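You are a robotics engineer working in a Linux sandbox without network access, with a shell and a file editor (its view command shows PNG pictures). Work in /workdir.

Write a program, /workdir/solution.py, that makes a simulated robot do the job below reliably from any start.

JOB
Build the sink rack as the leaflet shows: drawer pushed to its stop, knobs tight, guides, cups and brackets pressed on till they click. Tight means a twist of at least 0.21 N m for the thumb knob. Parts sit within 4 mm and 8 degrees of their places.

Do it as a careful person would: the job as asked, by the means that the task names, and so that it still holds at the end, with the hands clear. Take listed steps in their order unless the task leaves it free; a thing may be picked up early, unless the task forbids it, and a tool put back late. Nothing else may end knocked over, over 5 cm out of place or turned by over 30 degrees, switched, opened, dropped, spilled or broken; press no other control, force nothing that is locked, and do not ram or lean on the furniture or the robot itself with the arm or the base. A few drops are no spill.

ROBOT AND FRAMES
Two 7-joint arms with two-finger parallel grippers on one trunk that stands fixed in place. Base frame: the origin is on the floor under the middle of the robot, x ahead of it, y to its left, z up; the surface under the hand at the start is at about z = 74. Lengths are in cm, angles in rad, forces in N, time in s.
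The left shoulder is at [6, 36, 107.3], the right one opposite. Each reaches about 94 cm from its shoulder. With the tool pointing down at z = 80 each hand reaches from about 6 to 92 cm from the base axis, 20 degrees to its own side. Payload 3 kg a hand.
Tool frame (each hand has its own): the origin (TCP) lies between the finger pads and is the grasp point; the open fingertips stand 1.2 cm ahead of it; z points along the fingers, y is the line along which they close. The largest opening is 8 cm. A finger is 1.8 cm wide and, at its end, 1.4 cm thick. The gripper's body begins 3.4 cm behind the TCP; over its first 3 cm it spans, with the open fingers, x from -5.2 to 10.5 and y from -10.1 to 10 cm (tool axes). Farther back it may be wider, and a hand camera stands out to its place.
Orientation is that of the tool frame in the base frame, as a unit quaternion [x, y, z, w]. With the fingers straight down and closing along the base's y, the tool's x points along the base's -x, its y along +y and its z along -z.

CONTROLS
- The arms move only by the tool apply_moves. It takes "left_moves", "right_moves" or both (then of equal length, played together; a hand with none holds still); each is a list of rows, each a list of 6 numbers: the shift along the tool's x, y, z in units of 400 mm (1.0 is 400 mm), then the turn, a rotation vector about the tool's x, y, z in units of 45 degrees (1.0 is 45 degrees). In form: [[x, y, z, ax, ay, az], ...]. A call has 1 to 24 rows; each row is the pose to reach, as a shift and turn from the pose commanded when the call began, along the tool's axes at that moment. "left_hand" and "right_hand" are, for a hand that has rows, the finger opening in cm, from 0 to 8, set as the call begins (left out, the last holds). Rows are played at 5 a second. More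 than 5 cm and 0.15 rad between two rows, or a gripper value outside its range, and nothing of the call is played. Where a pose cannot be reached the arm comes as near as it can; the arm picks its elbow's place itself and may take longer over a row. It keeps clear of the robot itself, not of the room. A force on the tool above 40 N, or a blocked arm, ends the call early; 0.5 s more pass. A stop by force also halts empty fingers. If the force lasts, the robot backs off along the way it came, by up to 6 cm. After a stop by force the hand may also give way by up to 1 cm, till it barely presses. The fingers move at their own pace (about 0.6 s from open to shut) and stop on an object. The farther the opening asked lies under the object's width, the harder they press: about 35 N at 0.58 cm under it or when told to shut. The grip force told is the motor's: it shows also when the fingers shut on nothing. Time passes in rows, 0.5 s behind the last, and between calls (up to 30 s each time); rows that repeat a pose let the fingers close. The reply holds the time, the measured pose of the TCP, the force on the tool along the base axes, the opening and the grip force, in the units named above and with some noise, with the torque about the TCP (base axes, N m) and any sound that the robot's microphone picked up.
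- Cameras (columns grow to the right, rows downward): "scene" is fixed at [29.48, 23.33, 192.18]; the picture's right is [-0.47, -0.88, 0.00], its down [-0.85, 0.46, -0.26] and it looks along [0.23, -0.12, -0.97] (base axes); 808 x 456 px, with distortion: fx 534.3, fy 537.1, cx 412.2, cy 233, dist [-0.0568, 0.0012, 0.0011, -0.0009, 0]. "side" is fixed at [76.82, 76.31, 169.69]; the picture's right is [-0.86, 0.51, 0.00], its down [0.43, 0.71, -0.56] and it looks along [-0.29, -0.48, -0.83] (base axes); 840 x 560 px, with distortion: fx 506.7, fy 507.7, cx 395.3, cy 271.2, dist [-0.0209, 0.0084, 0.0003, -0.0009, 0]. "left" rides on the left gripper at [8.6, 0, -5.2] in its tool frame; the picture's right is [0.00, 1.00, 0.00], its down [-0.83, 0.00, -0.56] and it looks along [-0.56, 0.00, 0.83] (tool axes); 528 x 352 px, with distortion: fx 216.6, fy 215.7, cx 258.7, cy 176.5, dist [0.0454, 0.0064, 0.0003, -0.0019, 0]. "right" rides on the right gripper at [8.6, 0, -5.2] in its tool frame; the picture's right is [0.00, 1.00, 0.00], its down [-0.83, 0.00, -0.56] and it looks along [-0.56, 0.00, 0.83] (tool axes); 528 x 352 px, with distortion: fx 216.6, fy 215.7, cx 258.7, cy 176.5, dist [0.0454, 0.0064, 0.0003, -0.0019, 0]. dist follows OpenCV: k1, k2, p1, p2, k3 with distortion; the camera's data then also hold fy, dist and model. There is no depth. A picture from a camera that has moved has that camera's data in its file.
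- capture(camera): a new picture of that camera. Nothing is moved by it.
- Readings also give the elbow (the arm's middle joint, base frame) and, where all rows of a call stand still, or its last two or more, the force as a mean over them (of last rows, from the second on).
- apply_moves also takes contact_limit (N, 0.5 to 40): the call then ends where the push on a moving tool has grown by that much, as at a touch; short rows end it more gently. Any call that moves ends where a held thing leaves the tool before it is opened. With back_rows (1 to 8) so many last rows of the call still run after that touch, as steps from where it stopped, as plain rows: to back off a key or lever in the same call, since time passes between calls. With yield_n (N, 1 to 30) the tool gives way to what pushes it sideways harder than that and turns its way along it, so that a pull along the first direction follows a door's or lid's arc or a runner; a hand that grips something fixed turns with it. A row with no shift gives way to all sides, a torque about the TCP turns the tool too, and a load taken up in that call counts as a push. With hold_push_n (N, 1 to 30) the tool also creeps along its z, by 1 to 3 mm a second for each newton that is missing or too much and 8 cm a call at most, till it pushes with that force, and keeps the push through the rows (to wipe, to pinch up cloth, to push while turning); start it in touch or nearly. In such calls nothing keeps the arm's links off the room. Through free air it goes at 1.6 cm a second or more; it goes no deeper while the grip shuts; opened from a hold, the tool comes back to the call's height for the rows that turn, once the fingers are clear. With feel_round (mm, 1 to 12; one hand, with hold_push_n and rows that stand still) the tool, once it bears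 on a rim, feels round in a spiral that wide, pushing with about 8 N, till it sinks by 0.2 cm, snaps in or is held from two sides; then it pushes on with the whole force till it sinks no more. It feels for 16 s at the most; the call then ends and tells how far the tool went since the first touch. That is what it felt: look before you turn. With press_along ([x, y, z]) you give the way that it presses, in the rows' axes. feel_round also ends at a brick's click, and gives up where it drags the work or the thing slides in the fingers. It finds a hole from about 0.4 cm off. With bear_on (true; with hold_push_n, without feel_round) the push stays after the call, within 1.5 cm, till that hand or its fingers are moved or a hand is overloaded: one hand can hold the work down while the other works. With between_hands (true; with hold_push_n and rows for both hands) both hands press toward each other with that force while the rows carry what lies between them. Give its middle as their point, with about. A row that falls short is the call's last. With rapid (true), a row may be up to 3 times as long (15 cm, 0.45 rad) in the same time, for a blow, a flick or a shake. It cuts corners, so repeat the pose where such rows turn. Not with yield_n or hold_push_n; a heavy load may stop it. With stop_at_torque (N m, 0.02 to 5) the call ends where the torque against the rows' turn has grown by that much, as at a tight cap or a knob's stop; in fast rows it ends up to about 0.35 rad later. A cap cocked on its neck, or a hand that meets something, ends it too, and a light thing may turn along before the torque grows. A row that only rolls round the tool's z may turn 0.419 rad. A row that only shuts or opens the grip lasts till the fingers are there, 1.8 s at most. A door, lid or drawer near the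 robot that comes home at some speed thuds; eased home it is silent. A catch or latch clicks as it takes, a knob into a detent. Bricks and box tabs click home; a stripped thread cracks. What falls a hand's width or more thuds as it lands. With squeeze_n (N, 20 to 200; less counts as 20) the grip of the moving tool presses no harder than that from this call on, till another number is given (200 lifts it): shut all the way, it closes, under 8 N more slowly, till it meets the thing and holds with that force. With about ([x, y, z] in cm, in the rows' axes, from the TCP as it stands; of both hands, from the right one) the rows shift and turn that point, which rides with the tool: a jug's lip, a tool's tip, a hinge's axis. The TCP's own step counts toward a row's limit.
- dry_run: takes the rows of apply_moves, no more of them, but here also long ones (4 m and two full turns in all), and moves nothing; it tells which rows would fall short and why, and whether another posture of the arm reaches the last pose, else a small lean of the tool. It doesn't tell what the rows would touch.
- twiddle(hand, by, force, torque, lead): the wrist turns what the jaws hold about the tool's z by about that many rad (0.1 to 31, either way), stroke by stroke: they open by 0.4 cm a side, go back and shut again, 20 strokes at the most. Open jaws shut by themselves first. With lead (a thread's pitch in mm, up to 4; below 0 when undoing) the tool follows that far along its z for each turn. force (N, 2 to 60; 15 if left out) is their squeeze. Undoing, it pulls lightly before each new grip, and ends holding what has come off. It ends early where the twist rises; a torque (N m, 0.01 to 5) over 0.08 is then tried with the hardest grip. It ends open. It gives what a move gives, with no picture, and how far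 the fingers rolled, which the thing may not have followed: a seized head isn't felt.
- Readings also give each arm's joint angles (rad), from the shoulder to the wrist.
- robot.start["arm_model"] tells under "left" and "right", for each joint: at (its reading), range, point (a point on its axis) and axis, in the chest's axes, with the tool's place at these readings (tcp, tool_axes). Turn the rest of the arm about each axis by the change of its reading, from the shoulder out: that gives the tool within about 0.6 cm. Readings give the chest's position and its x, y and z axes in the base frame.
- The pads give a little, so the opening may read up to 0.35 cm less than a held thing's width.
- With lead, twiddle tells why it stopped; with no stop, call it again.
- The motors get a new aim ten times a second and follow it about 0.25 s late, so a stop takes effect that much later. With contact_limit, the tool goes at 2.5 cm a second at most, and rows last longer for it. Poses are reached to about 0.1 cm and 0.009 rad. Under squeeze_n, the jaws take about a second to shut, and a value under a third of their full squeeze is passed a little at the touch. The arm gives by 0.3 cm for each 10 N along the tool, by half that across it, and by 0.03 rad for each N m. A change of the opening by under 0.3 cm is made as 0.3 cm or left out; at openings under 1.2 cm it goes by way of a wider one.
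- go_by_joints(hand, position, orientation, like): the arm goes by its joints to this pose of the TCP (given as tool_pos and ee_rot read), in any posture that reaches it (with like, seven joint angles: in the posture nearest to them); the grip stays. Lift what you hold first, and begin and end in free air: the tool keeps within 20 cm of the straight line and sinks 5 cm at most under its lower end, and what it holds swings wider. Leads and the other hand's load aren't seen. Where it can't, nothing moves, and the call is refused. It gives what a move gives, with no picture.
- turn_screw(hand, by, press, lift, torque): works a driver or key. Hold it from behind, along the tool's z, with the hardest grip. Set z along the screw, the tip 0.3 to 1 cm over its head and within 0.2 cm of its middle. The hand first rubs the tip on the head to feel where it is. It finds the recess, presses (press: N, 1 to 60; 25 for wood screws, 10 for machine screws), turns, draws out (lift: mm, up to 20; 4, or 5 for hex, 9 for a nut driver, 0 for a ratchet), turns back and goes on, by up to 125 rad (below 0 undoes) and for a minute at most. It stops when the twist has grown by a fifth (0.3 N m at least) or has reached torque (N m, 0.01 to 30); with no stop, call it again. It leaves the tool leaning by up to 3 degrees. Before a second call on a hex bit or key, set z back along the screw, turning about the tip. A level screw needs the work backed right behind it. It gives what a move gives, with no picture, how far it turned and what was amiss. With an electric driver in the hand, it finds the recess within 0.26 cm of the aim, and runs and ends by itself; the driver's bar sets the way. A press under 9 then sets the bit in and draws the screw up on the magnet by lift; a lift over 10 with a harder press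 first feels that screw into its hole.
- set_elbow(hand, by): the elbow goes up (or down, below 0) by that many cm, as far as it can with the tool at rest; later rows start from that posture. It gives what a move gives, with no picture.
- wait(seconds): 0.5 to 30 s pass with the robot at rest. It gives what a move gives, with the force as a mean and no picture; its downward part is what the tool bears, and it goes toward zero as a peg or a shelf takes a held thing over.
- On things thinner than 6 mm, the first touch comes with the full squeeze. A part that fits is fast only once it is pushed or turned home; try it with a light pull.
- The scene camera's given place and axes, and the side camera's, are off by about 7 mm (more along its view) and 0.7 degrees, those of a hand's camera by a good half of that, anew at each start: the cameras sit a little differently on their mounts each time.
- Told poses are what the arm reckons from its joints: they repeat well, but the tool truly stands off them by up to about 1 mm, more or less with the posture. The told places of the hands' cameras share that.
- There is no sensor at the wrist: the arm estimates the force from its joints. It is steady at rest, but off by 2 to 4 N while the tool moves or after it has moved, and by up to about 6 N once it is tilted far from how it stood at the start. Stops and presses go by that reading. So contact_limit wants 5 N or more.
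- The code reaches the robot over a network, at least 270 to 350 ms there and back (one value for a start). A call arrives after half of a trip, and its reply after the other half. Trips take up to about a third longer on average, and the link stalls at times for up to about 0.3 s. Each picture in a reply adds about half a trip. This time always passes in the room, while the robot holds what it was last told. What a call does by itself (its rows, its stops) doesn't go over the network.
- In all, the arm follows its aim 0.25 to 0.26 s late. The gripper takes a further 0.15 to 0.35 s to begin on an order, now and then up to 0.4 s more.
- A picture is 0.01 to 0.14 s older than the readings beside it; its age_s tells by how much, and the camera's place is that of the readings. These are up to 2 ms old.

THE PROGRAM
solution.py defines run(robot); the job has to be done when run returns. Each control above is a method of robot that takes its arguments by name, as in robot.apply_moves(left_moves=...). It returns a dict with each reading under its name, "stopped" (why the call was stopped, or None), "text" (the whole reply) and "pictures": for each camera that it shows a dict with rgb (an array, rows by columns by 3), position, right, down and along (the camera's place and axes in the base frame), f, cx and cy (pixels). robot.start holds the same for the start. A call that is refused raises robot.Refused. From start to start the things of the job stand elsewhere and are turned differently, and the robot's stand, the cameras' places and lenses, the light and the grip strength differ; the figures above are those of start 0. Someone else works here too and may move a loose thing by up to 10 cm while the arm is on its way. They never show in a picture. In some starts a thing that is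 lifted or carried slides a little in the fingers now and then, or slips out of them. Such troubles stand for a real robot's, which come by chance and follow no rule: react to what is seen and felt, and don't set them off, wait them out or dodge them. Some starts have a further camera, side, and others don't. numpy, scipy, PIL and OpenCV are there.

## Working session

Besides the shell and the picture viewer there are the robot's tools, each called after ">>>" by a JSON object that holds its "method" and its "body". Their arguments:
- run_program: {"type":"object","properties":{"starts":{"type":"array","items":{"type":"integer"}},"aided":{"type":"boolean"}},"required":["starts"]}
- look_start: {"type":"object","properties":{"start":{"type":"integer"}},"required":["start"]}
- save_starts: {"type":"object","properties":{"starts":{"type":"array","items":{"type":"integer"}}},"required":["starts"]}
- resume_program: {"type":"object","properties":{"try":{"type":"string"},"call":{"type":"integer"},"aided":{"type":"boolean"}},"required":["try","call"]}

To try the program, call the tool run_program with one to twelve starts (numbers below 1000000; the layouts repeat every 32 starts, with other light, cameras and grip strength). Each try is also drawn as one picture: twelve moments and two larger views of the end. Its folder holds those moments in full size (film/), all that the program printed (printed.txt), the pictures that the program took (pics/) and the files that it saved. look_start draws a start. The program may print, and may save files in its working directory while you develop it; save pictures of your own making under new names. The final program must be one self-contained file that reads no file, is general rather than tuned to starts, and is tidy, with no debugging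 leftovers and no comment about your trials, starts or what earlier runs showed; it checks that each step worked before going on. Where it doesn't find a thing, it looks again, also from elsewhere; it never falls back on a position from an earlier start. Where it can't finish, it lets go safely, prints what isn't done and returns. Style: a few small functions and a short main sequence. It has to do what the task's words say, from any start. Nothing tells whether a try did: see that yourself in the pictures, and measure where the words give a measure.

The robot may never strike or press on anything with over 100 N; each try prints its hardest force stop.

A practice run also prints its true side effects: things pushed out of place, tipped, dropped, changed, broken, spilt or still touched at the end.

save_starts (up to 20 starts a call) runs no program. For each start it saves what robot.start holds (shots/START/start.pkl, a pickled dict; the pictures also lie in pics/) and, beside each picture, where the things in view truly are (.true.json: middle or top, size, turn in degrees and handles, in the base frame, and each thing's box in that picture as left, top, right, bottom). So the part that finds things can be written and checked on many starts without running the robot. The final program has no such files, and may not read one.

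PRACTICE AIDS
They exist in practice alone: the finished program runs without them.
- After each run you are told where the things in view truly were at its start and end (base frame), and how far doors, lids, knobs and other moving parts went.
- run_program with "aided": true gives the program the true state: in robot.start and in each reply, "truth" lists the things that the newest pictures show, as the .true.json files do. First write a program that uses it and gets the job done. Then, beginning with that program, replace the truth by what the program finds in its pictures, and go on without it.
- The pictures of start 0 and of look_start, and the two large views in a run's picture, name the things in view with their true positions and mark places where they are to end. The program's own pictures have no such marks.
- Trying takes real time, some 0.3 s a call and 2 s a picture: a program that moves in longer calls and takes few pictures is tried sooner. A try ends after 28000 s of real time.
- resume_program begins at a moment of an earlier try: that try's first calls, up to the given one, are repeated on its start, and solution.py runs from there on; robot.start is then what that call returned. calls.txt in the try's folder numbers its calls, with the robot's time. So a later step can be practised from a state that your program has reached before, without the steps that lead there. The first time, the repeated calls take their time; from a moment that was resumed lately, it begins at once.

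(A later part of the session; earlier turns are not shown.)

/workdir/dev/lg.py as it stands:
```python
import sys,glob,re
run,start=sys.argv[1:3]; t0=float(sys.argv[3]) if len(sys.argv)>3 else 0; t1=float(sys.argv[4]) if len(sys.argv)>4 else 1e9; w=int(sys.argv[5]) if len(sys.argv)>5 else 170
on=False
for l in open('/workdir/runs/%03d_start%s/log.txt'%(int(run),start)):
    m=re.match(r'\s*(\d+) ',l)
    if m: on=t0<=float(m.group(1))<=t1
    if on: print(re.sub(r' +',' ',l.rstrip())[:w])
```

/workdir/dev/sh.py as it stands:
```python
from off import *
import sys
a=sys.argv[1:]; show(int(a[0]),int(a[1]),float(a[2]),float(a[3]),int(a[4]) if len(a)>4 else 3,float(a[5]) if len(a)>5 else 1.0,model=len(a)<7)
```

```bash
cd /workdir && awk '$2>505 && $2<562' runs/024_start64/trace.txt | cut -c1-230; sed -n 225,240p runs/024_start64/calls.txt | cut -c1-250
```

```text
197 505.4 apply_moves left 4 [69.07, 14.53, 88.71] [0.667, 0.39, -0.471, 0.426] [-0.787, 1.473, 1.213, 1.524, 0.065, 1.14, -2.077] [-1.1, -0.4, -2.7] 2.62
198 506.7 apply_moves left 2 [70.34, 18.14, 89.65] [0.666, 0.39, -0.471, 0.427] [-0.808, 1.463, 1.211, 1.457, 0.065, 1.23, -2.073] [-1.8, -1.5, -2.7] 2.62
201 509.9 apply_moves left 4 [71.26, 20.99, 90.19] [0.667, 0.39, -0.471, 0.426] [-0.817, 1.461, 1.208, 1.395, 0.065, 1.302, -2.073] [-1.9, -1.2, -2.6] 2.62
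202 511.4 apply_moves left 2 [72.93, 26.61, 91.32] [0.666, 0.39, -0.471, 0.427] [-0.817, 1.463, 1.201, 1.241, 0.065, 1.454, -2.072] [-1.2, -0.7, -2.2] 2.62
203 516.8 apply_moves right 21 [66.89, 4.22, 90.63] [-0.034, 0.925, 0.37, 0.076] [-2.061, -0.759, 2.431, 1.71, 1.597, 0.934, -0.586] [-1.1, 1.1, -1.2] 0.93
204 521.1 apply_moves right 17 [66.56, -0.82, 90.11] [0.683, 0.437, 0.31, -0.497] [-2.267, -0.824, 2.442, 1.77, 1.92, 1.484, 1.244] [-2.4, 2.0, -3.3] 0.93
205 524.8 apply_moves left 10 [72.14, 18.66, 96.62] [0.702, 0.66, -0.262, -0.042] [-0.335, 0.997, 0.864, 1.096, -0.264, 1.623, -1.239] [-0.4, -0.9, -1.6] 7.99
206 526.9 apply_moves right 6 [66.49, 11.55, 86.11] [0.685, 0.433, 0.309, -0.498] [-2.159, -1.019, 2.482, 1.531, 2.107, 1.339, 1.346] [-1.4, 0.8, -0.8] 0.93
207 528.5 apply_moves left 3 [69.11, 16.75, 90.56] [0.703, 0.661, -0.258, -0.043] [-0.407, 0.988, 0.89, 1.347, -0.298, 1.426, -1.206] [-0.9, -1.1, -1.9] 7.99
210 531.8 apply_moves left 3 [67.82, 15.73, 87.81] [0.697, 0.662, -0.272, -0.044] [-0.412, 1.007, 0.883, 1.407, -0.288, 1.363, -1.196] [-0.2, -1.1, -0.8] 2.36
211 534.1 apply_moves left 7 [66.61, 14.97, 85.33] [0.697, 0.662, -0.272, -0.044] [-0.414, 1.018, 0.871, 1.47, -0.297, 1.295, -1.189] [0.0, -0.7, -2.4] 2.36
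212 536.0 apply_moves left 3 [66.61, 14.97, 85.34] [0.697, 0.662, -0.272, -0.044] [-0.414, 1.018, 0.871, 1.47, -0.297, 1.295, -1.189] [-0.4, -0.7, -2.3] 0.93
213 537.8 apply_moves right 2 [66.48, 11.6, 86.07] [0.685, 0.433, 0.309, -0.498] [-2.159, -1.021, 2.482, 1.529, 2.107, 1.34, 1.346] [-1.5, 0.8, -1.4] 1.64
214 539.5 apply_moves right 4 [66.46, 8.74, 87.01] [0.685, 0.433, 0.309, -0.499] [-2.164, -0.977, 2.454, 1.602, 2.082, 1.388, 1.323] [-3.1, 0.9, -2.8] 1.64
215 540.7 apply_moves right 2 [66.58, 4.95, 88.27] [0.685, 0.432, 0.309, -0.498] [-2.176, -0.93, 2.416, 1.679, 2.044, 1.447, 1.302] [-1.4, 2.2, -3.2] 1.64
218 543.7 apply_moves right 4 [66.6, 2.08, 89.19] [0.684, 0.433, 0.31, -0.498] [-2.201, -0.888, 2.403, 1.73, 2.0, 1.482, 1.281] [-2.0, 3.9, -2.2] 1.64
219 545.0 apply_moves right 2 [66.6, -3.59, 91.04] [0.685, 0.433, 0.309, -0.498] [-2.227, -0.834, 2.339, 1.81, 1.934, 1.567, 1.257] [-2.9, 3.2, -3.0] 1.64
220 548.6 apply_moves left 13 [57.09, 25.34, 87.36] [0.999, 0.032, -0.015, 0.0] [-0.981, 0.67, 1.183, 2.243, -0.857, 0.855, -2.297] [1.1, -1.2, -1.2] 0.93
222 550.9 apply_moves left 3 [57.28, 25.36, 81.66] [1.0, 0.024, -0.017, 0.0] [-0.864, 0.77, 1.03, 2.21, -0.984, 0.794, -2.246] [0.9, -0.7, -0.3] 0.93
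224 555.8 apply_moves left 6 [57.26, 25.4, 78.7] [0.999, 0.027, -0.018, 0.001] [-0.808, 0.817, 0.953, 2.189, -1.042, 0.757, -2.21] [0.0, -0.1, -0.1] 0.0
225 558.0 apply_moves left 6 [57.21, 25.37, 95.73] [0.999, 0.027, -0.017, 0.0] [-1.166, 0.579, 1.436, 2.218, -0.688, 0.998, -2.403] [0.3, -0.3, -1.5] 0.0
226 559.7 apply_moves left 1 [57.21, 25.36, 95.73] [0.999, 0.027, -0.018, 0.001] [-1.164, 0.579, 1.435, 2.217, -0.688, 0.998, -2.403] [0.2, -0.4, -1.6] 7.97
227 560.8 apply_moves right 1 [66.61, -3.62, 91.06] [0.685, 0.433, 0.309, -0.498] [-2.229, -0.836, 2.339, 1.808, 1.934, 1.569, 1.258] [-1.3, 2.8, -1.7] 1.64
228 561.9 apply_moves left 1 [57.21, 25.36, 95.73] [0.999, 0.027, -0.018, 0.001] [-1.164, 0.579, 1.435, 2.217, -0.688, 0.998, -2.403] [0.3, -0.4, -1.4] 7.97
225 558.0 s apply_moves
226 559.7 s apply_moves
227 560.8 s apply_moves
228 561.9 s apply_moves
229 563.0 s apply_moves
230 564.2 s apply_moves
231 565.4 s apply_moves
232 566.5 s apply_moves
233 567.6 s apply_moves
234 568.7 s apply_moves
235 569.8 s apply_moves
236 571.0 s apply_moves
237 572.1 s apply_moves
238 573.2 s apply_moves
239 574.3 s apply_moves
240 575.4 s apply_moves
```

```bash
cd /workdir && grep -n "CHECKPOINT\|STOP\|SOUND\|left the\|not \|no way\|nowhere" runs/024_start70/log.txt | cut -c1-170 | tail -60
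```

```text
35: 322 CHECKPOINT 0 114
59: 426 SOUND heard: snap
64: 439 CHECKPOINT 1 178
87: 536 SOUND heard: snap
88: 536 STOP 233 stopped in row 4 (right hand): it sank and bears again, or is held from two sides; the commanded pose is now the measured one
92: 547 CHECKPOINT 2 241
109: 625 CHECKPOINT 3 279
125: 694 CHECKPOINT 4 312
141: 764 CHECKPOINT 5 346
158: 824 CHECKPOINT 6 378
175: 876 CHECKPOINT 7 408
184: 914 the robot refused: it found no way there; nothing moved
194: 944 CHECKPOINT 8 445
224:1240 STOP 503 the twist at the wrist rose to the torque asked for
228:1249 CHECKPOINT 9 509
258:1521 STOP 566 the twist at the wrist rose to the torque asked for
262:1530 CHECKPOINT 10 572
292:1777 STOP 622 the twist at the wrist rose to the torque asked for
296:1786 CHECKPOINT 11 628
341:2138 STOP 732 the twist at the wrist rose to the torque asked for
345:2147 CHECKPOINT 12 738
377:2264 SOUND heard: snap
382:2276 CHECKPOINT 13 811
418:2423 SOUND heard: snap
423:2437 CHECKPOINT 14 893
450:2548 SOUND heard: snap
455:2561 CHECKPOINT 15 955
464:2611 the cup has left the left hand
469:2772 a cup is nowhere to be seen
473:2885 a cup is nowhere to be seen
477:3029 a cup is nowhere to be seen
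481:3150 a cup is nowhere to be seen
485:3290 a cup is nowhere to be seen
489:3405 a cup is nowhere to be seen
493:3530 a cup is nowhere to be seen
494:3532 CHECKPOINT 16 1505
512:3602 CHECKPOINT 17 1541
```

```bash
cd /workdir && python dev/lg.py 24 70 2555 2780 200; awk '$2>2580 && $2<2615' runs/024_start70/trace.txt | cut -c1-230; ls runs/024_start70/film
```

```text
2559 rack 2 0.53 [-0.06 0.11 0. -0.32 0.04 -0.25]
2559 check cup 1.01 5 [ 0.01 0.02 -0.01 -0.44 -0.04 -0.13] 0.03 0.5
2561 CHECKPOINT 15 955
2576 inspect cup [ 43.8 -13.6 76.9] 2 0.83 [0.2 2. ]
2576 pick cup [ 43.9 -13.7 76.8] left [ 0. 3.8 -4.3] 5.6 0.7 6.1 0.4 1.2 [ 0.01 0.07 -1. ]
2590 front 0.72
2590 shift [0.01 0.15]
2596 clasp left 5.6 5.56 39.0 [-0.9 -0.8 0.4] -0.04
2600 held left 1 5.56 [0.63 0.44] [-0.14 -0.03 -0.01 0.03 -0.26 0.02]
2600 options left inf 5.7 1
2600 meeting 52 4.6 [ 46. -21. 87.] [[0.46, -0.11, -0.88], [0.16, 0.93, -0.33]]
2611 the cup has left the left hand
2628 find rack 3 1.03 1.03 [0.07 0.47]
2628 rack 3 0.46 [ 0.01 -0.01 -0.05 -0.01 -0.03 -0. ]
2660 gather cup 0 True
2772 gather cup 0 True
2772 a cup is nowhere to be seen
961 2581.5 apply_moves right 16 [39.93, -52.27, 111.94] [-0.001, 1.0, -0.001, 0.002] [-0.674, -0.581, 0.194, 2.498, 0.113, 1.215, -0.552] [2.7, -0.5, -1.3] 7.99
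962 2587.3 apply_moves left 21 [44.1, -11.99, 86.87] [0.734, 0.678, 0.031, -0.021] [0.948, 0.483, -0.04, 1.941, -0.056, 0.766, -0.696] [-1.2, -1.4, 0.5] 7.99
963 2589.7 apply_moves left 4 [43.91, -12.03, 83.99] [0.734, 0.678, 0.027, -0.024] [0.941, 0.538, -0.031, 1.939, -0.051, 0.717, -0.698] [0.4, -0.4, 0.6] 7.99
965 2591.8 apply_moves left 3 [44.02, -11.88, 80.97] [0.731, 0.682, 0.028, -0.018] [0.939, 0.595, -0.033, 1.943, -0.058, 0.646, -0.682] [-1.8, -1.0, 1.8] 6.99
966 2594.1 apply_moves left 7 [44.05, -11.58, 78.09] [0.734, 0.678, 0.03, -0.021] [0.935, 0.654, -0.031, 1.929, -0.066, 0.607, -0.684] [-0.6, -0.7, 0.4] 6.99
967 2596.4 apply_moves left 3 [44.04, -11.58, 78.11] [0.734, 0.678, 0.03, -0.021] [0.935, 0.654, -0.031, 1.929, -0.066, 0.607, -0.684] [-0.9, -0.8, 0.4] 5.56
968 2598.2 apply_moves left 5 [44.07, -11.57, 80.62] [0.734, 0.678, 0.03, -0.021] [0.955, 0.6, -0.051, 1.943, -0.047, 0.648, -0.7] [-1.4, -0.4, 0.2] 5.56
969 2599.5 apply_moves left 2 [44.04, -11.6, 83.62] [0.735, 0.678, 0.031, -0.022] [0.953, 0.538, -0.047, 1.951, -0.052, 0.702, -0.7] [-1.2, -1.2, -0.7] 5.56
971 2605.4 apply_moves right 21 [44.03, -39.51, 90.94] [0.807, 0.19, 0.22, -0.514] [-0.791, 0.155, 0.255, 2.55, 1.063, 1.34, 1.372] [3.8, 1.5, -2.8] 7.99
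972 2606.6 apply_moves right 2 [44.2, -38.9, 89.92] [0.804, 0.136, 0.196, -0.544] [-0.785, 0.211, 0.251, 2.538, 1.087, 1.353, 1.457] [2.7, 1.6, -1.2] 7.99
974 2610.9 apply_moves left 12 [43.19, -13.17, 90.11] [0.731, 0.68, 0.053, 0.024] [1.005, 0.407, -0.065, 1.99, -0.133, 0.716, -0.599] [-0.5, 0.3, 1.3] 0.0
975 2612.4 apply_moves left 3 [43.19, -13.22, 96.29] [0.731, 0.68, 0.053, 0.024] [0.997, 0.309, -0.052, 1.958, -0.129, 0.845, -0.613] [-2.3, -1.8, 1.1] 0.0
00_0s.png
01_85s.png
02_198s.png
03_308s.png
04_480s.png
05_732s.png
06_1157s.png
07_1495s.png
08_1893s.png
09_2372s.png
10_3076s.png
11_3609s.png
```

```bash
cd /workdir && for f in runs/02[1-4]_start*/log.txt runs/01[5-9]_start*/log.txt; do grep -H -A9 "has left the" $f | grep "has left\|gather\|inspect" | sed 's/runs\///; s/\/log.txt//' | cut -c1-140 | head -12; done
```

```text
021_start2: 771 the post has left the left hand
021_start2- 778 inspect knob [84.2 29.2 75.4] 2 0.98 [0.  0.1]
021_start2- 825 gather post 0.96 [62.3 45.8 81.6]
021_start2:1590 the knob has left the right hand
021_start2-1597 inspect knob [52.3 46.8 75.8] 2 0.98 [0.  1.1]
021_start26: 576 the guide has left the right hand
021_start26- 594 gather guide 0.56 [90.5 60.8 75.4]
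021_start26- 606 inspect guide [90.5 60.8 75.4] 2 0.11 [  7.1 123.7]
021_start26- 614 inspect guide [90.5 60.8 75.4] 2 0.15 [ 13.6 136.5]
021_start26- 614 gather guide 0.58 [53.1 38.8 75.2]
021_start26- 629 inspect guide [53.1 38.8 75.2] 2 0.36 [ 10.6 102.9]
021_start26- 640 inspect guide [53.1 38.8 75.2] 2 0.28 [ 11.5 112.1]
021_start26- 640 gather guide 0.61 [ 71.8 -11.2  76.7]
021_start26- 655 inspect guide [ 71.8 -11.2  76.7] 2 0.68 [0.1 2.5]
021_start26- 664 inspect guide [ 71.8 -11.1  76.7] 2 0.66 [0.3 7.2]
021_start31: 653 the guide has left the left hand
021_start31- 681 gather guide 0.64 [ 38.3 -36.7  75.5]
021_start31- 696 inspect guide [ 38.3 -36.7  75.5] 2 0.34 [ 12.3 104.7]
021_start31- 703 inspect guide [ 38.3 -36.7  75.5] 2 0.16 [  5.6 173.6]
021_start31- 703 gather guide 1.09 [64.5 -5.  75.8]
021_start31- 717 inspect guide [64.5 -5.  75.8] 2 0.86 [0.  5.1]
021_start31- 723 inspect guide [64.5 -5.  75.8] 2 0.83 [0.  0.2]
023_start36:1606 the knob has left the right hand
023_start36-1614 inspect knob [36.2 47.1 75.4] 2 0.93 [0.1 1.3]
023_start36-1650 inspect knob [64.8 43.  75.8] 2 0.93 [ 2.1 22.5]
023_start36:1716 the knob has left the right hand
023_start36-1736 gather knob 1.09 [62.7 -7.1 75.6]
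023_start36-1749 inspect knob [62.7 -7.1 75.6] 2 1.09 [0.  1.8]
023_start36-1749 gather knob 1.1 [46.1 15.4 75.4]
023_start36-1764 inspect knob [46.1 15.4 75.4] 2 0.78 [0.  0.2]
023_start36-1772 inspect knob [62.8 -7.  75.6] 2 1.05 [0.  1.3]
023_start36:1788 the knob has left the right hand
023_start36-1795 inspect knob [46.  15.4 75.4] 2 0.88 [0.  0.4]
023_start36-1825 inspect knob [46.  15.4 75.4] 2 0.31 [15.6 80.4]
023_start38:1052 the shelf has left the left hand
023_start38-1071 gather shelf 1.38 [57.2 38.  76. ]
023_start38-1078 inspect shelf [57.2 38.  76. ] 2 1.3 [0. 0.]
023_start38-1084 inspect shelf [57.2 38.  76. ] 2 1.2 [0. 0.]
023_start38:1998 the knob has left the right hand
023_start38-2022 gather knob 0.68 [81.6 27.6 75.2]
023_start38-2035 inspect knob [81.6 27.6 75.2] 2 0.29 [  4.6 102.6]
023_start38-2044 inspect knob [81.6 27.6 75.2] 2 0.25 [ 3.  68.8]
023_start38-2044 gather knob 0.69 [ 60.6 -32.2  75.6]
023_start38-2057 inspect knob [ 60.6 -32.2  75.6] 2 0.29 [ 10.4 124.8]
023_start38-2065 inspect knob [ 60.6 -32.2  75.6] 2 0.08 [ 3.8 97.4]
023_start38-2065 gather knob 0.54 [ 50.2 -31.3  75.8]
023_start39: 573 the drawer has left the left hand
023_start39- 601 gather drawer 1.23 [ 67.7 -18.3  77.3]
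023_start39- 614 inspect drawer [ 67.7 -18.3  77.3] 2 1.31 [0.  0.1]
023_start39- 620 inspect drawer [ 67.6 -18.2  77.3] 2 1.23 [0. 0.]
023_start39: 880 the post has left the left hand
023_start39- 912 gather post 1.1 [61.7 25.5 76.3]
023_start39- 931 inspect post [61.7 25.5 76.3] 2 1.1 [0.1 0.3]
023_start39- 938 inspect post [61.6 25.5 76.4] 2 1.07 [0.  0.4]
023_start41:1580 the knob has left the left hand
023_start41-1589 inspect knob [46.7 28.7 75.3] 2 1.14 [0.  0.3]
023_start41-1605 inspect knob [46.7 28.8 75.4] 2 1.08 [0.  0.1]
023_start43: 848 the post has left the left hand
023_start43- 855 inspect post [55.3 47.6 81.4] 2 0.99 [0.  0.6]
023_start43:1232 the post has left the right hand
023_start43-1252 gather post 0.8 [ 73.1 -11.1  75.6]
023_start43-1264 inspect post [ 73.1 -11.1  75.6] 2 0.8 [0.2 2.4]
023_start43-1272 inspect post [ 73.  -11.   75.6] 2 0.81 [0.1 0.4]
023_start43-1297 inspect post [ 72.  -14.9  75.7] 2 0.78 [ 2.1 21.1]
024_start46: 981 the knob has left the left hand
024_start46-1014 gather knob 0.92 [68.4 25.  75.8]
024_start46-1027 inspect knob [68.4 25.  75.8] 2 0.8 [0.  1.7]
024_start46-1039 inspect knob [44.4 22.8 75.4] 2 0.95 [ 6.1 63.3]
024_start46-1048 inspect knob [39.  24.5 75.4] 2 1.02 [0.1 0.9]
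024_start46-1070 inspect knob [39.  24.5 75.4] 3 0.99 [0.1 0.4]
024_start50: 719 the drawer has left the right hand
024_start50- 756 gather drawer 1.32 [ 57.8 -25.   77.3]
024_start50- 768 inspect drawer [ 57.8 -25.   77.3] 2 1.09 [0. 0.]
024_start50- 774 inspect drawer [ 57.8 -24.9  77.3] 2 0.99 [0.  0.1]
024_start64: 556 the guide has left the left hand
024_start66: 769 the post has left the left hand
024_start66- 803 gather post 0.92 [71.1 22.9 74.8]
024_start66- 811 inspect post [71.1 22.9 74.8] 2 0.99 [ 12.7 179.9]
024_start66- 821 inspect post [60.2 47.6 81.4] 2 1.01 [0.  0.6]
024_start70:2611 the cup has left the left hand
024_start70-2660 gather cup 0 True
024_start70-2772 gather cup 0 True
024_start70-2885 gather cup 0 True
```

```bash
cd /workdir && grep -n "CHECKPOINT\|STOP\|left the\|not \|no way\|nowhere\|moved\|refused\|slid" runs/024_start46/log.txt | cut -c1-150 | tail -32; grep -n "CHECKPOINT\|STOP\|left the\|not \|no way\|nowhere\|moved\|refused\|slid" runs/024_start47/log.txt | cut -c1-150 | tail -40
```

```text
35: 285 CHECKPOINT 0 104
73: 459 CHECKPOINT 1 202
101: 573 CHECKPOINT 2 266
118: 650 CHECKPOINT 3 304
134: 708 CHECKPOINT 4 334
150: 767 CHECKPOINT 5 365
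167: 826 CHECKPOINT 6 397
183: 878 CHECKPOINT 7 426
200: 948 CHECKPOINT 8 463
209: 981 the knob has left the left hand
245:1332 STOP 566 the twist at the wrist rose to the torque asked for
249:1341 CHECKPOINT 9 572
267:1432 STOP 613 stopped in row 4 (right hand): it sank and bears again, or is held from two sides; the commanded pose is now the measured one
281:1611 STOP 627 the twist at the wrist rose to the torque asked for
285:1620 CHECKPOINT 10 633
316:1887 STOP 689 the twist at the wrist rose to the torque asked for
320:1895 CHECKPOINT 11 695
323:1911 there is no way to take the knob
328:1939 there is no way to take the knob
333:1973 there is no way to take the knob
338:2001 there is no way to take the knob
343:2034 there is no way to take the knob
348:2067 there is no way to take the knob
353:2096 there is no way to take the knob
358:2128 there is no way to take the knob
359:2133 CHECKPOINT 12 787
396:2274 CHECKPOINT 13 863
432:2420 CHECKPOINT 14 940
464:2523 CHECKPOINT 15 996
496:2614 CHECKPOINT 16 1050
512:2673 CHECKPOINT 17 1082
45: 417 CHECKPOINT 0 138
67: 526 the robot refused: row 1 steps farther than a row can; nothing moved
86: 612 CHECKPOINT 1 235
115: 740 CHECKPOINT 2 302
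132: 831 CHECKPOINT 3 343
148: 893 CHECKPOINT 4 373
165: 956 CHECKPOINT 5 404
181:1025 CHECKPOINT 6 436
197:1081 CHECKPOINT 7 466
216:1147 CHECKPOINT 8 500
246:1441 STOP 558 the twist at the wrist rose to the torque asked for
250:1450 CHECKPOINT 9 564
268:1530 STOP 603 stopped in row 4 (right hand): it sank and bears again, or is held from two sides; the commanded pose is now the measured one
282:1715 STOP 617 the twist at the wrist rose to the torque asked for
286:1725 CHECKPOINT 10 623
316:2005 STOP 676 the twist at the wrist rose to the torque asked for
320:2013 CHECKPOINT 11 682
355:2332 STOP 761 the twist at the wrist rose to the torque asked for
359:2341 CHECKPOINT 12 767
463:2579 CHECKPOINT 13 895
494:2613 the bracket is not where it was
513:2631 the rack is not to be seen where it stood
708:2881 a bracket is nowhere to be seen
727:2900 the rack is not to be seen where it stood
920:3149 a bracket is nowhere to be seen
939:3167 the rack is not to be seen where it stood
1119:3400 a bracket is nowhere to be seen
1138:3418 the rack is not to be seen where it stood
1284:3599 a bracket is nowhere to be seen
1303:3617 the rack is not to be seen where it stood
1449:3798 a bracket is nowhere to be seen
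1468:3816 the rack is not to be seen where it stood
1658:4064 a bracket is nowhere to be seen
1677:4082 the rack is not to be seen where it stood
1871:4335 a bracket is nowhere to be seen
1872:4337 CHECKPOINT 14 2351
```

```bash
cd /workdir && python dev/lg.py 24 47 2335 2660 160 | cut -c1-160 | awk '{k=$2" "$3" "$4" "$5; if (k==prev) {n++} else { if(n) print "   (x" n " more)"; n=0; print }; prev=k}' | head -90; grep -c . runs/024_start47/log.txt; python dev/lg.py 24 47 500 530 200
```

```text
2339 rack 2 0.33 [ 0.09 -0. -0.05 -0.14 -0.1 0.14]
2339 check knob 0.69 2 [-0.18 0.01 -0.09 0.32 1.89 1.74] 0.14 1.9
2341 CHECKPOINT 12 767
2350 inspect bracket [ 81.5 -23.6 74.8] 2 1.21 [0.1 0.5]
2350 pick bracket [ 81.5 -23.6 74.8] right [-1.1 0. 0.8] 1.1 0.7 10.0 1.2 0.71 [-0.06 0.27 -0.96]
2353 front 1.35
2353 shift [0.02 0.17]
2360 clasp right 1.1 1.05 40.4 [ 0.1 -1. 0.7] 0.1
2364 held right 1 1.05 [0. 0.] [-0.07 -0.03 0. 0.2 0.32 0.2 ]
2364 options right inf 8.8 14
2364 meeting 49 6.0 [ 63. -21. 101.] [[0.15, 0.98, 0.1], [0.27, -0.21, -0.94]]
2380 held right 2 1.05 [0.37 0.36] [ 0.03 0.01 -0.04 0.69 0.98 -0.18]
2388 clasp left 1.2 1.15 39.8 [-3.1 1.3 1.1] -0.03
2392 held left 2 1.15 [0.45 0.45] [-0. 0.02 0.04 -0.63 0.77 -0.11]
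2397 options left inf 5.1 0
2397 meeting 22 9.3 [ 61. -16. 107.] [[-0.49, -0.87, -0.04], [0.5, 0.86, 0.04]]
2412 held left 2 1.15 [0.56 0.58] [ 0.16 -0.01 -0.06 0.55 -0.51 0.45]
2419 clasp right 1.1 1.05 40.0 [-1.1 -1.1 0.5] 0.09
2424 held right 2 1.05 [0.62 0.58] [ 0.01 0.01 0.04 -0.07 0.35 -0.72]
2429 options right 1.5 8.1 14
2442 held right 1 1.05 [0.66 0.66] [ 0.02 -0.02 -0.03 -0.17 0.79 -0.12]
2442 rack 1 0.4 [ 0.02 0.06 -0.04 -0.01 0.02 0.21]
2446 rack 2 0.32 [-0.01 0.01 -0.01 0.06 0.04 -0.01]
2452 height [0. 0.1 0.08]
2456 height [-0.02 -0.02 0.08]
2460 touch [0.46 0.21] [-0.4 0.1 -1.2] ose now lies on the row's line, as far along as the tool got
2460 height [-0.01 0.03 0.26]
2463 touch [0.29 0.23] [ 1.5 -0.2 -0.4] ose now lies on the row's line, as far along as the tool got
2463 height [-0.02 -0.04 0.09]
2467 touch [0.45 0.36] [ 0.1 0.4 -0.2] ose now lies on the row's line, as far along as the tool got
2467 height [-0.02 0. 0.25]
2471 press 15.0 {}
2474 press 30 {}
2474 height [-0.04 0.06 0.21]
2476 the other arm is in the way
   (x6 more)
2483 find rack 2 0.62 0.62 [0.45 1.2 ]
2483 rack 2 0.51 [ 0.14 -0. -0.1 0.02 -0.07 -0.08]
2483 options right 1.5 8.1 14
2488 held right 1 1.05 [0.68 0.65] [ 0.04 -0.02 -0.03 -0.49 1.01 -0.29]
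2488 rack 1 0.39 [0.04 0.28 0.07 0.04 0.06 0.68]
2492 rack 2 0.36 [ 0.03 -0.01 0.02 0.02 0.06 -0.01]
2498 touch [0.32 0.29] [-0.2 1.2 0.9] ose now lies on the row's line, as far along as the tool got
2498 height [-0.04 0.05 0.11]
2502 height [-0.05 -0.02 0.08]
2505 touch [0.44 0.39] [ 0.3 0.8 -0.1] ose now lies on the row's line, as far along as the tool got
2505 height [-0.03 -0.03 0.24]
2509 touch [0.46 0.32] [ 0.8 1.1 -0.8] ose now lies on the row's line, as far along as the tool got
2509 height [-0.03 0.03 0.26]
2513 touch [0.49 0.2 ] [-2.1 -0.5 0.9] ose now lies on the row's line, as far along as the tool got
2513 height [-0.02 -0.03 0.29]
2516 press 15.0 {}
2519 press 30 {}
2519 height [-0.02 0.01 0.24]
2524 the other arm is in the way
   (x5 more)
2524 held right 1 1.05 [0.67 0.67] [ 0.03 -0.02 -0.03 -0.45 1.29 -0.28]
2524 the other arm is in the way
   (x7 more)
2527 find rack 1 0.62 0.62 [0.46 1.08]
2527 rack 1 0.46 [-0.05 0. 0.01 -0.06 -0.05 -0.07]
2527 options right 1.5 8.4 14
2530 held right 1 1.05 [0.67 0.67] [-0.01 -0.02 -0.01 -0.18 0.38 -0.24]
2530 rack 1 0.39 [ 0.36 0.19 -0.03 0.02 0.01 0.51]
2534 rack 2 0.34 [ 0. 0.02 -0. 0.04 0.06 0.05]
2540 touch [0.33 0.23] [ 1.1 -0.2 -0.5] ose now lies on the row's line, as far along as the tool got
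2540 height [-0.09 0.03 0.12]
2544 touch [0.49 0.24] [-1.3 0. -0.5] ose now lies on the row's line, as far along as the tool got
2544 height [-0.08 -0. 0.29]
2547 touch [0.7 0.14] [-3. 1.3 -0.9] ose now lies on the row's line, as far along as the tool got
2547 height [0.01 0.03 0.5 ]
2551 touch [0.44 0.17] [-0.6 1.3 0.3] ose now lies on the row's line, as far along as the tool got
2551 height [-0.02 0.11 0.23]
2554 press 15.0 {}
2558 SOUND heard: snap
2558 press 30 {} heard: snap
2558 height [-0.08 0.16 -0. ]
2567 the other arm is in the way
   (x11 more)
2578 rack 1 0.36 [-0.06 -0.1 -0.01 -0.01 0.02 -0.42]
2578 check bracket 1.21 3 [-0.03 0.02 0.01 0.37 -1.4 -0.05] 0.03 1.5
2579 CHECKPOINT 13 895
2580 the other arm is in the way
   (x13 more)
2596 inspect bracket [ 56.8 -33.5 75.2] 0 0 True
2598 the other arm is in the way
   (x13 more)
2613 inspect bracket [ 56.8 -33.5 75.2] 0 0 True
2613 the bracket is not where it was
2614 the other arm is in the way
1876
 502 held right 2 1.9 [0.52 0.52] [-0.04 -0.01 -0.04 0.14 -1.5 -0.15]
 509 clasp left 1 0.93 40.5 [-1.5 1.3 -1.1] -0.06
 514 held left 2 0.93 [0.43 0.43] [-0.06 0.02 0.1 0.56 0.19 0.13]
 519 options left inf 3.8 2
 519 meeting 55 5.0 [62. 14. 89.] [[-0.45, -0.7, -0.55], [-0.35, 0.87, -0.34]]
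 526 the robot refused: row 1 steps farther than a row can; nothing moved
```

```bash
cd /workdir && awk '$2>2400 && $2<2445' runs/024_start47/trace.txt | cut -c1-200; echo ...; awk '$2>2555 && $2<2600' runs/024_start47/trace.txt | cut -c1-200 | head -30; tail -3 runs/024_start47/trace.txt | cut -c1-200;  awk '$2>515 && $2<535' runs/024_start47/trace.txt | cut -c1-200
```

```text
797 2402.1 apply_moves right 21 [53.85, -30.76, 105.15] [0.456, 0.515, 0.693, -0.216] [-1.845, 0.305, 1.55, 2.541, 1.536, 1.292, 0.031] [-0.7, -1.3, 0.1] 8.0
798 2404.8 apply_moves right 9 [51.28, -28.56, 107.35] [0.67, 0.168, 0.505, -0.518] [-2.183, 0.49, 1.97, 2.688, 1.634, 1.044, 1.105] [0.2, -1.1, -0.3] 8.0
799 2408.4 apply_moves left 13 [67.25, -4.38, 107.61] [-0.016, 0.722, -0.595, -0.352] [-2.443, -0.967, 2.417, 1.197, 1.937, 2.051, 0.105] [0.1, 0.1, -2.8] 1.15
800 2410.5 apply_moves left 6 [60.98, -15.57, 106.8] [-0.02, 0.72, -0.598, -0.352] [-2.182, -0.925, 2.37, 1.333, 2.026, 1.901, 0.091] [-0.8, -0.6, -2.5] 1.15
801 2412.1 apply_moves right 3 [54.8, -22.54, 107.59] [0.672, 0.166, 0.5, -0.521] [-1.976, 0.328, 1.948, 2.594, 1.855, 1.072, 1.072] [-0.5, -0.9, 1.8] 8.0
804 2415.0 apply_moves right 3 [56.45, -19.68, 107.82] [0.673, 0.174, 0.499, -0.518] [-1.871, 0.241, 1.915, 2.539, 1.937, 1.093, 1.07] [-1.5, -0.1, -0.2] 2.5
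805 2417.4 apply_moves right 7 [57.75, -17.33, 107.87] [0.672, 0.175, 0.497, -0.52] [-1.808, 0.124, 1.897, 2.496, 2.019, 1.154, 1.094] [0.2, -0.9, 0.0] 2.5
806 2419.3 apply_moves right 3 [57.74, -17.34, 107.87] [0.671, 0.173, 0.497, -0.522] [-1.806, 0.122, 1.894, 2.498, 2.023, 1.161, 1.101] [-1.1, -1.1, 0.5] 1.05
807 2420.8 apply_moves left 2 [60.9, -15.62, 106.82] [-0.02, 0.72, -0.598, -0.352] [-2.18, -0.925, 2.37, 1.333, 2.026, 1.902, 0.091] [-0.9, -2.8, -2.5] 1.85
808 2422.4 apply_moves left 4 [62.35, -13.05, 107.0] [-0.02, 0.72, -0.598, -0.352] [-2.222, -0.934, 2.356, 1.323, 2.019, 1.946, 0.093] [-1.6, -2.6, -4.1] 1.85
809 2423.9 apply_moves left 2 [64.27, -9.42, 107.09] [-0.02, 0.72, -0.598, -0.352] [-2.285, -0.951, 2.342, 1.299, 2.011, 2.007, 0.094] [-1.1, -0.4, -0.8] 1.85
812 2427.1 apply_moves left 4 [65.76, -6.86, 107.19] [-0.02, 0.72, -0.598, -0.352] [-2.339, -0.972, 2.335, 1.262, 2.011, 2.047, 0.103] [-0.9, -2.0, -1.1] 1.85
813 2428.6 apply_moves left 2 [68.62, -1.52, 107.44] [-0.02, 0.72, -0.598, -0.352] [-2.456, -1.021, 2.328, 1.169, 2.018, 2.124, 0.129] [-1.9, 0.2, -3.2] 1.85
814 2433.4 apply_moves left 19 [40.2, 52.27, 112.09] [0.0, 1.0, 0.001, 0.0] [-1.651, -1.031, 0.892, 2.426, 0.731, 1.534, -1.114] [-2.1, 0.4, 0.6] 1.85
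815 2438.6 apply_moves right 21 [57.27, 3.42, 101.33] [-0.041, 0.957, 0.245, 0.151] [-1.607, -0.323, 2.229, 2.094, 1.075, 0.501, -0.251] [1.1, -0.8, 0.1] 1.05
816 2442.1 apply_moves right 13 [56.89, 15.41, 97.71] [0.735, -0.678, -0.003, -0.002] [-1.852, -0.759, 2.435, 1.372, 0.508, 1.19, -1.117] [0.2, -1.1, -1.3] 1.05
818 2444.0 apply_moves right 1 [57.06, 15.38, 97.25] [0.734, -0.679, -0.003, -0.002] [-1.854, -0.766, 2.436, 1.372, 0.513, 1.183, -1.121] [1.5, -1.1, -1.2] 1.05
...
879 2557.8 apply_moves right 12 [57.42, 15.91, 91.84] [0.726, -0.688, -0.008, -0.016] [-1.836, -0.859, 2.417, 1.396, 0.623, 1.084, -1.148] [-11.8, -6.5, 29.8] 1.05
881 2560.8 apply_moves right 2 [57.41, 15.89, 91.84] [0.726, -0.688, -0.007, -0.015] [-1.831, -0.859, 2.412, 1.401, 0.625, 1.086, -1.15] [0.9, 1.1, -1.3] 1.75
882 2562.5 apply_moves right 4 [57.52, 15.78, 93.13] [0.726, -0.688, -0.007, -0.015] [-1.826, -0.845, 2.396, 1.395, 0.621, 1.107, -1.148] [1.7, -0.2, -2.1] 1.75
883 2564.0 apply_moves right 2 [57.32, 15.67, 97.8] [0.726, -0.688, -0.007, -0.015] [-1.803, -0.791, 2.354, 1.374, 0.593, 1.183, -1.133] [0.0, 0.9, -0.9] 1.75
885 2566.6 apply_moves right 1 [57.34, 15.66, 97.8] [0.726, -0.688, -0.007, -0.015] [-1.805, -0.791, 2.356, 1.374, 0.593, 1.183, -1.133] [-0.2, 0.8, -0.7] 8.0
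886 2567.7 apply_moves right 1 [57.34, 15.65, 97.8] [0.726, -0.688, -0.007, -0.015] [-1.805, -0.791, 2.356, 1.374, 0.593, 1.183, -1.133] [-0.1, 0.7, -0.7] 8.0
887 2569.0 apply_moves right 1 [57.34, 15.66, 97.79] [0.726, -0.688, -0.007, -0.015] [-1.805, -0.791, 2.356, 1.374, 0.593, 1.183, -1.133] [-0.1, 0.9, -0.6] 8.0
888 2570.2 apply_moves right 1 [57.34, 15.66, 97.79] [0.726, -0.688, -0.007, -0.015] [-1.805, -0.791, 2.356, 1.374, 0.593, 1.183, -1.133] [-0.1, 0.9, -0.5] 8.0
889 2571.5 apply_moves right 1 [57.34, 15.66, 97.8] [0.726, -0.688, -0.007, -0.015] [-1.805, -0.791, 2.356, 1.374, 0.593, 1.183, -1.133] [0.0, 0.9, -0.6] 8.0
890 2572.6 apply_moves right 1 [57.34, 15.65, 97.8] [0.726, -0.688, -0.007, -0.015] [-1.805, -0.791, 2.356, 1.374, 0.593, 1.183, -1.133] [0.0, 0.8, -0.6] 8.0
891 2573.8 apply_moves right 1 [57.34, 15.65, 97.8] [0.726, -0.688, -0.007, -0.015] [-1.805, -0.791, 2.356, 1.374, 0.593, 1.183, -1.133] [-0.1, 0.7, -0.6] 8.0
892 2575.1 apply_moves right 1 [57.34, 15.66, 97.79] [0.726, -0.688, -0.007, -0.015] [-1.805, -0.791, 2.356, 1.374, 0.593, 1.183, -1.133] [-0.1, 0.9, -0.6] 8.0
893 2576.3 apply_moves right 1 [57.34, 15.65, 97.79] [0.726, -0.688, -0.007, -0.015] [-1.805, -0.791, 2.356, 1.374, 0.593, 1.183, -1.133] [0.0, 0.9, -0.6] 8.0
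894 2577.5 apply_moves right 1 [57.34, 15.65, 97.8] [0.726, -0.688, -0.007, -0.015] [-1.805, -0.791, 2.356, 1.374, 0.593, 1.183, -1.133] [0.0, 0.9, -0.7] 8.0
896 2580.3 apply_moves right 1 [57.34, 15.65, 97.79] [0.726, -0.688, -0.007, -0.015] [-1.805, -0.791, 2.356, 1.374, 0.593, 1.183, -1.133] [0.1, 0.9, -0.7] 8.0
897 2581.5 apply_moves right 1 [57.34, 15.65, 97.8] [0.726, -0.688, -0.007, -0.015] [-1.805, -0.791, 2.356, 1.374, 0.593, 1.183, -1.133] [0.0, 0.8, -0.7] 8.0
898 2582.7 apply_moves right 1 [57.34, 15.65, 97.8] [0.726, -0.688, -0.007, -0.015] [-1.805, -0.791, 2.356, 1.374, 0.593, 1.183, -1.133] [-0.1, 0.8, -0.6] 8.0
899 2584.0 apply_moves right 1 [57.34, 15.65, 97.79] [0.726, -0.688, -0.007, -0.015] [-1.805, -0.791, 2.356, 1.374, 0.593, 1.183, -1.133] [0.0, 0.9, -0.7] 8.0
900 2585.2 apply_moves right 1 [57.34, 15.65, 97.8] [0.726, -0.688, -0.007, -0.015] [-1.805, -0.791, 2.356, 1.374, 0.593, 1.183, -1.133] [-0.1, 0.9, -0.7] 8.0
901 2586.4 apply_moves right 1 [57.34, 15.65, 97.8] [0.726, -0.688, -0.007, -0.015] [-1.805, -0.791, 2.356, 1.374, 0.593, 1.183, -1.133] [0.0, 0.9, -0.6] 8.0
902 2587.5 apply_moves right 1 [57.34, 15.65, 97.79] [0.726, -0.688, -0.007, -0.015] [-1.805, -0.791, 2.356, 1.374, 0.593, 1.183, -1.133] [0.0, 0.9, -0.7] 8.0
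903 2588.8 apply_moves right 1 [57.34, 15.66, 97.8] [0.726, -0.688, -0.007, -0.015] [-1.805, -0.791, 2.356, 1.374, 0.593, 1.183, -1.133] [0.0, 0.9, -0.7] 8.0
904 2590.1 apply_moves right 1 [57.34, 15.66, 97.79] [0.726, -0.688, -0.007, -0.015] [-1.805, -0.791, 2.356, 1.374, 0.593, 1.183, -1.133] [-0.1, 0.8, -0.6] 8.0
905 2591.3 apply_moves right 1 [57.34, 15.66, 97.79] [0.726, -0.688, -0.007, -0.015] [-1.805, -0.791, 2.356, 1.374, 0.593, 1.183, -1.133] [0.0, 0.8, -0.6] 8.0
906 2592.5 apply_moves right 1 [57.34, 15.65, 97.8] [0.726, -0.688, -0.007, -0.015] [-1.805, -0.791, 2.356, 1.374, 0.593, 1.183, -1.133] [-0.1, 0.8, -0.7] 8.0
907 2593.8 apply_moves right 1 [57.34, 15.66, 97.8] [0.726, -0.688, -0.007, -0.015] [-1.805, -0.791, 2.356, 1.374, 0.593, 1.183, -1.133] [-0.1, 0.7, -0.6] 8.0
908 2595.0 apply_moves right 1 [57.34, 15.65, 97.79] [0.726, -0.688, -0.007, -0.015] [-1.805, -0.791, 2.356, 1.374, 0.593, 1.183, -1.133] [0.0, 0.8, -0.6] 8.0
909 2596.2 apply_moves right 1 [57.34, 15.65, 97.79] [0.726, -0.688, -0.007, -0.015] [-1.805, -0.791, 2.356, 1.374, 0.593, 1.183, -1.133] [-0.1, 0.8, -0.7] 8.0
910 2597.5 apply_moves right 1 [57.34, 15.66, 97.8] [0.726, -0.688, -0.007, -0.015] [-1.805, -0.791, 2.356, 1.374, 0.593, 1.183, -1.133] [0.0, 0.9, -0.7] 8.0
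911 2598.7 apply_moves right 1 [57.34, 15.65, 97.8] [0.726, -0.688, -0.007, -0.015] [-1.805, -0.791, 2.356, 1.374, 0.593, 1.183, -1.133] [0.0, 0.8, -0.6] 8.0
2349 4334.0 apply_moves right 1 [57.34, 15.65, 97.8] [0.726, -0.688, -0.007, -0.015] [-1.805, -0.791, 2.356, 1.374, 0.593, 1.183, -1.133] [-0.3, 0.7, -0.8] 8.0
2350 4335.2 apply_moves right 1 [57.34, 15.66, 97.79] [0.726, -0.688, -0.007, -0.015] [-1.805, -0.791, 2.356, 1.374, 0.593, 1.183, -1.133] [-0.3, 0.8, -0.8] 8.0
2352 4337.8 apply_moves right 1 [57.34, 15.66, 97.8] [0.726, -0.688, -0.007, -0.015] [-1.805, -0.791, 2.356, 1.374, 0.593, 1.183, -1.133] [-0.3, 0.8, -0.8] 8.0
186 516.7 apply_moves right 4 [73.84, -27.04, 95.3] [0.757, -0.39, -0.422, -0.311] [-0.525, 1.117, 0.757, 1.056, 0.311, 1.653, -2.182] [-1.6, 1.2, 2.6] 2.6
187 519.3 apply_moves right 2 [76.08, -31.79, 97.95] [0.757, -0.39, -0.422, -0.311] [-0.394, 1.436, 1.068, 0.382, -0.031, 2.004, -2.033] [-1.2, 1.9, 2.4] 2.6
188 524.4 apply_moves left 19 [68.14, 22.78, 95.88] [0.504, 0.722, -0.473, 0.013] [-0.696, 1.025, 1.002, 1.419, 0.08, 1.487, -1.047] [-1.6, -1.6, -1.6] 0.93
189 526.1 apply_moves right 21 [75.44, -29.05, 97.4] [0.671, -0.517, -0.477, -0.233] [-0.232, 1.52, 1.042, 0.113, -0.002, 2.096, -1.66] [0.0, -0.3, 1.4] 8.0
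190 526.1 apply_moves right 10 [75.44, -29.05, 97.4] [0.671, -0.517, -0.477, -0.233] [-0.232, 1.52, 1.042, 0.113, -0.002, 2.096, -1.66] [0.0, -0.3, 1.4] 8.0
191 528.4 apply_moves right 12 [75.48, -27.99, 102.38] [0.681, -0.522, -0.461, -0.226] [-0.209, 1.449, 1.035, 0.101, 0.007, 2.117, -1.606] [-1.3, -0.3, 1.3] 8.0
192 529.9 apply_moves right 4 [75.33, -28.0, 111.46] [0.68, -0.524, -0.461, -0.224] [-0.386, 1.239, 1.079, 0.445, 0.079, 2.019, -1.499] [-0.7, -0.4, 2.7] 8.0
193 532.6 go_by_joints right 0 [70.35, -2.04, 116.01] [0.819, -0.572, -0.042, -0.029] [0.36, 0.642, 0.171, 0.923, 0.0, 1.569, -1.426] [1.3, -0.9, -0.7] 8.0
194 534.5 apply_moves right 5 [70.37, -1.97, 98.11] [0.819, -0.571, -0.043, -0.03] [0.332, 0.649, 0.178, 1.372, -0.005, 1.115, -1.447] [0.2, 1.1, -0.4] 8.0
```

View /workdir/runs/024_start47/film/11_4338s.png

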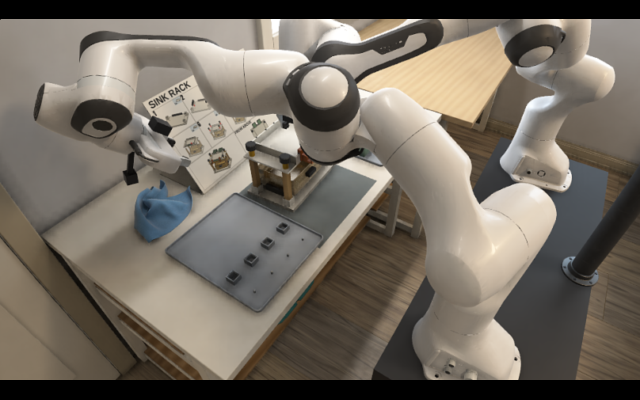

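```bash
cd /workdir && python dev/lg.py 24 46 945 1030 200; awk '$2>965 && $2<985' runs/024_start46/trace.txt | cut -c1-200; python dev/sh.py 24 46 1895 1912 2 1.4; cat dev/plan.py | head -50; cat dev/why.py dev/top.py
```

```text
 946 rack 2 0.4 [ 0. -0.13 0. 0.01 -0.02 0.36]
 946 check shelf 0.97 2 [ 0.13 0.03 0.01 -0.1 0.06 0.15] 0.13 0.2
 948 CHECKPOINT 8 463
 956 inspect knob [72.5 40.9 75.6] 2 0.82 [0.1 2.1]
 956 pick knob [72.5 40.9 75.7] left [0.2 0. 3.1] 2.8 0.7 7.2 0.0 0.45 [-0.18 -0.01 -0.98]
 963 front 0.94
 963 shift [0.03 0.54]
 969 clasp left 2.8 2.65 28.4 [-0.1 1.6 1.5] -0.01
 972 held left 1 2.65 [0.49 0.34] [-0.14 -0.01 -0.09 0.01 0.99 0.03]
 972 options left inf 7.2 247
 972 meeting 50 5.1 [ 63. -12. 100.] [[-0.42, -0.74, -0.52], [0.21, 0.48, -0.85]]
 981 the knob has left the left hand
 993 find rack 3 1.4 1.4 [0.12 0.05]
 993 rack 3 0.65 [-0. -0.01 -0.01 -0.29 0.07 -0.01]
1014 gather knob 0.92 [68.4 25. 75.8]
1027 inspect knob [68.4 25. 75.8] 2 0.8 [0. 1.7]
471 967.0 apply_moves left 7 [73.72, 40.99, 75.71] [0.994, 0.055, -0.091, 0.003] [-0.255, 0.951, 0.23, 1.433, -0.23, 0.967, -2.985] [-0.1, 1.6, 1.4] 4.17
472 968.8 apply_moves left 3 [73.72, 41.0, 75.7] [0.994, 0.055, -0.091, 0.003] [-0.257, 0.953, 0.23, 1.433, -0.23, 0.967, -2.985] [-0.1, 1.6, 1.5] 2.65
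473 970.6 apply_moves left 5 [73.71, 40.98, 78.21] [0.994, 0.055, -0.091, 0.003] [-0.264, 0.902, 0.241, 1.454, -0.225, 0.997, -2.986] [1.4, 0.1, 1.2] 2.65
474 971.9 apply_moves left 2 [73.73, 40.94, 81.14] [0.994, 0.055, -0.091, 0.003] [-0.248, 0.845, 0.222, 1.468, -0.19, 1.035, -3.004] [0.8, 1.2, 1.0] 2.65
476 976.2 apply_moves right 13 [59.14, -19.17, 113.16] [-0.645, 0.716, 0.111, 0.245] [1.299, -0.328, -1.018, 2.231, 0.209, 0.747, -1.339] [-1.8, -0.1, -1.3] 8.0
478 981.1 apply_moves left 21 [71.57, 24.68, 91.8] [0.945, 0.234, -0.19, 0.125] [-0.204, 0.728, 0.372, 1.435, 0.127, 1.295, -2.595] [1.3, 1.1, 2.0] 0.0
479 982.6 apply_moves left 3 [71.56, 24.63, 96.75] [0.945, 0.234, -0.19, 0.125] [-0.213, 0.672, 0.386, 1.4, 0.136, 1.381, -2.574] [0.4, 0.6, 0.6] 0.0
480 984.7 apply_moves left 6 [68.52, 16.74, 104.76] [0.959, 0.258, -0.116, 0.03] [-0.054, 0.483, 0.386, 1.471, 0.002, 1.382, -2.309] [1.2, 0.3, 0.8] 7.96
"""offline planner statistics from cp_0 maps"""
from off import *
import sys,lib
def shop_of(f):
    d=pickle.load(open(f,'rb'))
    class R: start=d['start']
    shop=Shop(R); shop.things=[Thing(globals()[p[0]],p[1].copy(),p[2]) for p in d['things']]; shop.known=True
    shop.table=d['table'] if d['table'].dtype!=np.uint8 else d['table']*20.-10; shop.ground=d['ground'].astype(np.float32)
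    return shop
def maps():
    m={}
    for f in sorted(glob.glob('/workdir/runs/*/cp_0.pkl')): m[int(f.split('start')[1].split('/')[0])%32]=f
    return dict(sorted(m.items()))
def play(s,f):
    shop=shop_of(f); out=[]; first=shop_of(f)
    for k,step in enumerate(STEPS):
        place=place_of(shop,step); tg=costs_to_go(shop,step.kind,place)
        if not shop.loose(step.kind): out.append('%d %s MISSING'%(k,step.kind.name)); shop.things.append(Thing(step.kind,place,True)); continue
        c,thing,arm,grip=best_pick(shop,shop.loose(step.kind),tg)
        if not np.isfinite(tg).any(): out.append('%d %s NOPLACE'%(k,step.kind.name))
        elif c>14:
            t0=min(first.all(step.kind),key=lambda t:np.linalg.norm(t.middle-thing.middle)); c0=best_pick(first,[t0],tg)[0]
            out.append('%d %s %s %.0f (at start %.0f)'%(k,step.kind.name,thing.middle.round(1),c,c0))
        thing.pose=place; thing.fitted=True
    print(s,shop.all(BASE)[0].middle[:2].round(),'; '.join(out),flush=True)
if __name__=='__main__':
    M=maps()
    for s in ([int(a) for a in sys.argv[1:]] or M): play(s,M[s])
from plan import *
import sys
s,name,x,y=int(sys.argv[1]),sys.argv[2].upper(),float(sys.argv[3]),float(sys.argv[4])
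shop=shop_of(maps()[s]); kind=globals()[name]
for t in list(shop.things):
    if t.kind in COUNTS and not t.fitted:
        fl,a=laid_flat(t,shop.without(t))
        if a<6 and abs(fl.middle[2]-t.middle[2])<.3 and t.kind is not ROD: t.pose=fl.pose
thing=min(shop.all(kind),key=lambda t:np.linalg.norm(t.middle[:2]-(x,y))); print(thing.pose.round(2))
c,arm,g=best_pick(shop.arms,thing,shop.things); print('pick',c,arm.side,g.width,g.play,g.cost)
others=shop.without(thing); grips,costs=weigh_grips(shop.arms,thing,pins(thing,thing.middle),shop.things); print('pins',np.isfinite(costs).sum(1),costs.min())
for way in free_ways(shop,thing,others):
    moved=[Thing(kind,shift(way*p)@thing.pose) for p in (.35,.7,1)]; goal=laid_flat(moved[-1],others)[0]
    e=best_pick(shop.arms,goal,others); tot=costs+sum(weigh_grips(shop.arms,st,grips,others)[1] for st in moved)
    print(way[:2].round(1),'ease %.1f w%.1f'%(e[0],e[2].width),'pin',tot.min().round(1),end=' | ')
from plan import *
COL={'white':(235,235,235),'dark':(60,60,60),'grey':(200,170,160),'beige':(130,180,210),'wood':(70,130,180),'brass':(40,190,220),'orange':(40,110,240),'green':(130,190,130),None:(150,150,150)}
def topview(shop,centre,half,size=320,extra=(),hands=()):
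    s=size/2/half; im=np.full((size,size,3),255,np.uint8)
    px=lambda P:np.c_[size/2-(P[:,1]-centre[1])*s,size/2-(P[:,0]-centre[0])*s]
    g=np.mgrid[:size,:size]; P=np.stack([centre[0]-(g[0]-size/2)/s,centre[1]-(g[1]-size/2)/s],-1)
    im[Relief.under(P,shop.table)<0]=(90,110,130); im[Relief.under(P,shop.ground)>TABLE+.1]=(230,160,90)
    pcs=[(carry(t.pose,p.corners),p.tint) for t in list(shop.things)+list(extra) for p in t.kind.shape.pieces]
    for C,tint in sorted(pcs,key=lambda c:c[0][:,2].max()):
        h=cv2.convexHull((px(C)*16).astype(np.int32)); cv2.fillConvexPoly(im,h,COL[tint],cv2.LINE_AA,4); cv2.polylines(im,[h],True,(0,0,0),1,cv2.LINE_AA,4)
    for pose,w in hands:
        for p in hand_kind(w).shape.pieces:
            h=cv2.convexHull((px(carry(pose,p.corners))*16).astype(np.int32)); cv2.polylines(im,[h],True,(0,0,255),1,cv2.LINE_AA,4)
    return im
if __name__=='__main__':
    M=maps(); ims=[]
    for a in sys.argv[2:]:
        s,x,y=a.split(':'); shop=shop_of(M[int(s)]); t=min(shop.things,key=lambda t:np.linalg.norm(t.middle[:2]-(float(x),float(y))))
        ims.append(label(topview(shop,t.middle,float(sys.argv[1]),280),'%s %s %s'%(s,t.kind.name,t.middle.round(1))))
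    save(ims,5)
```

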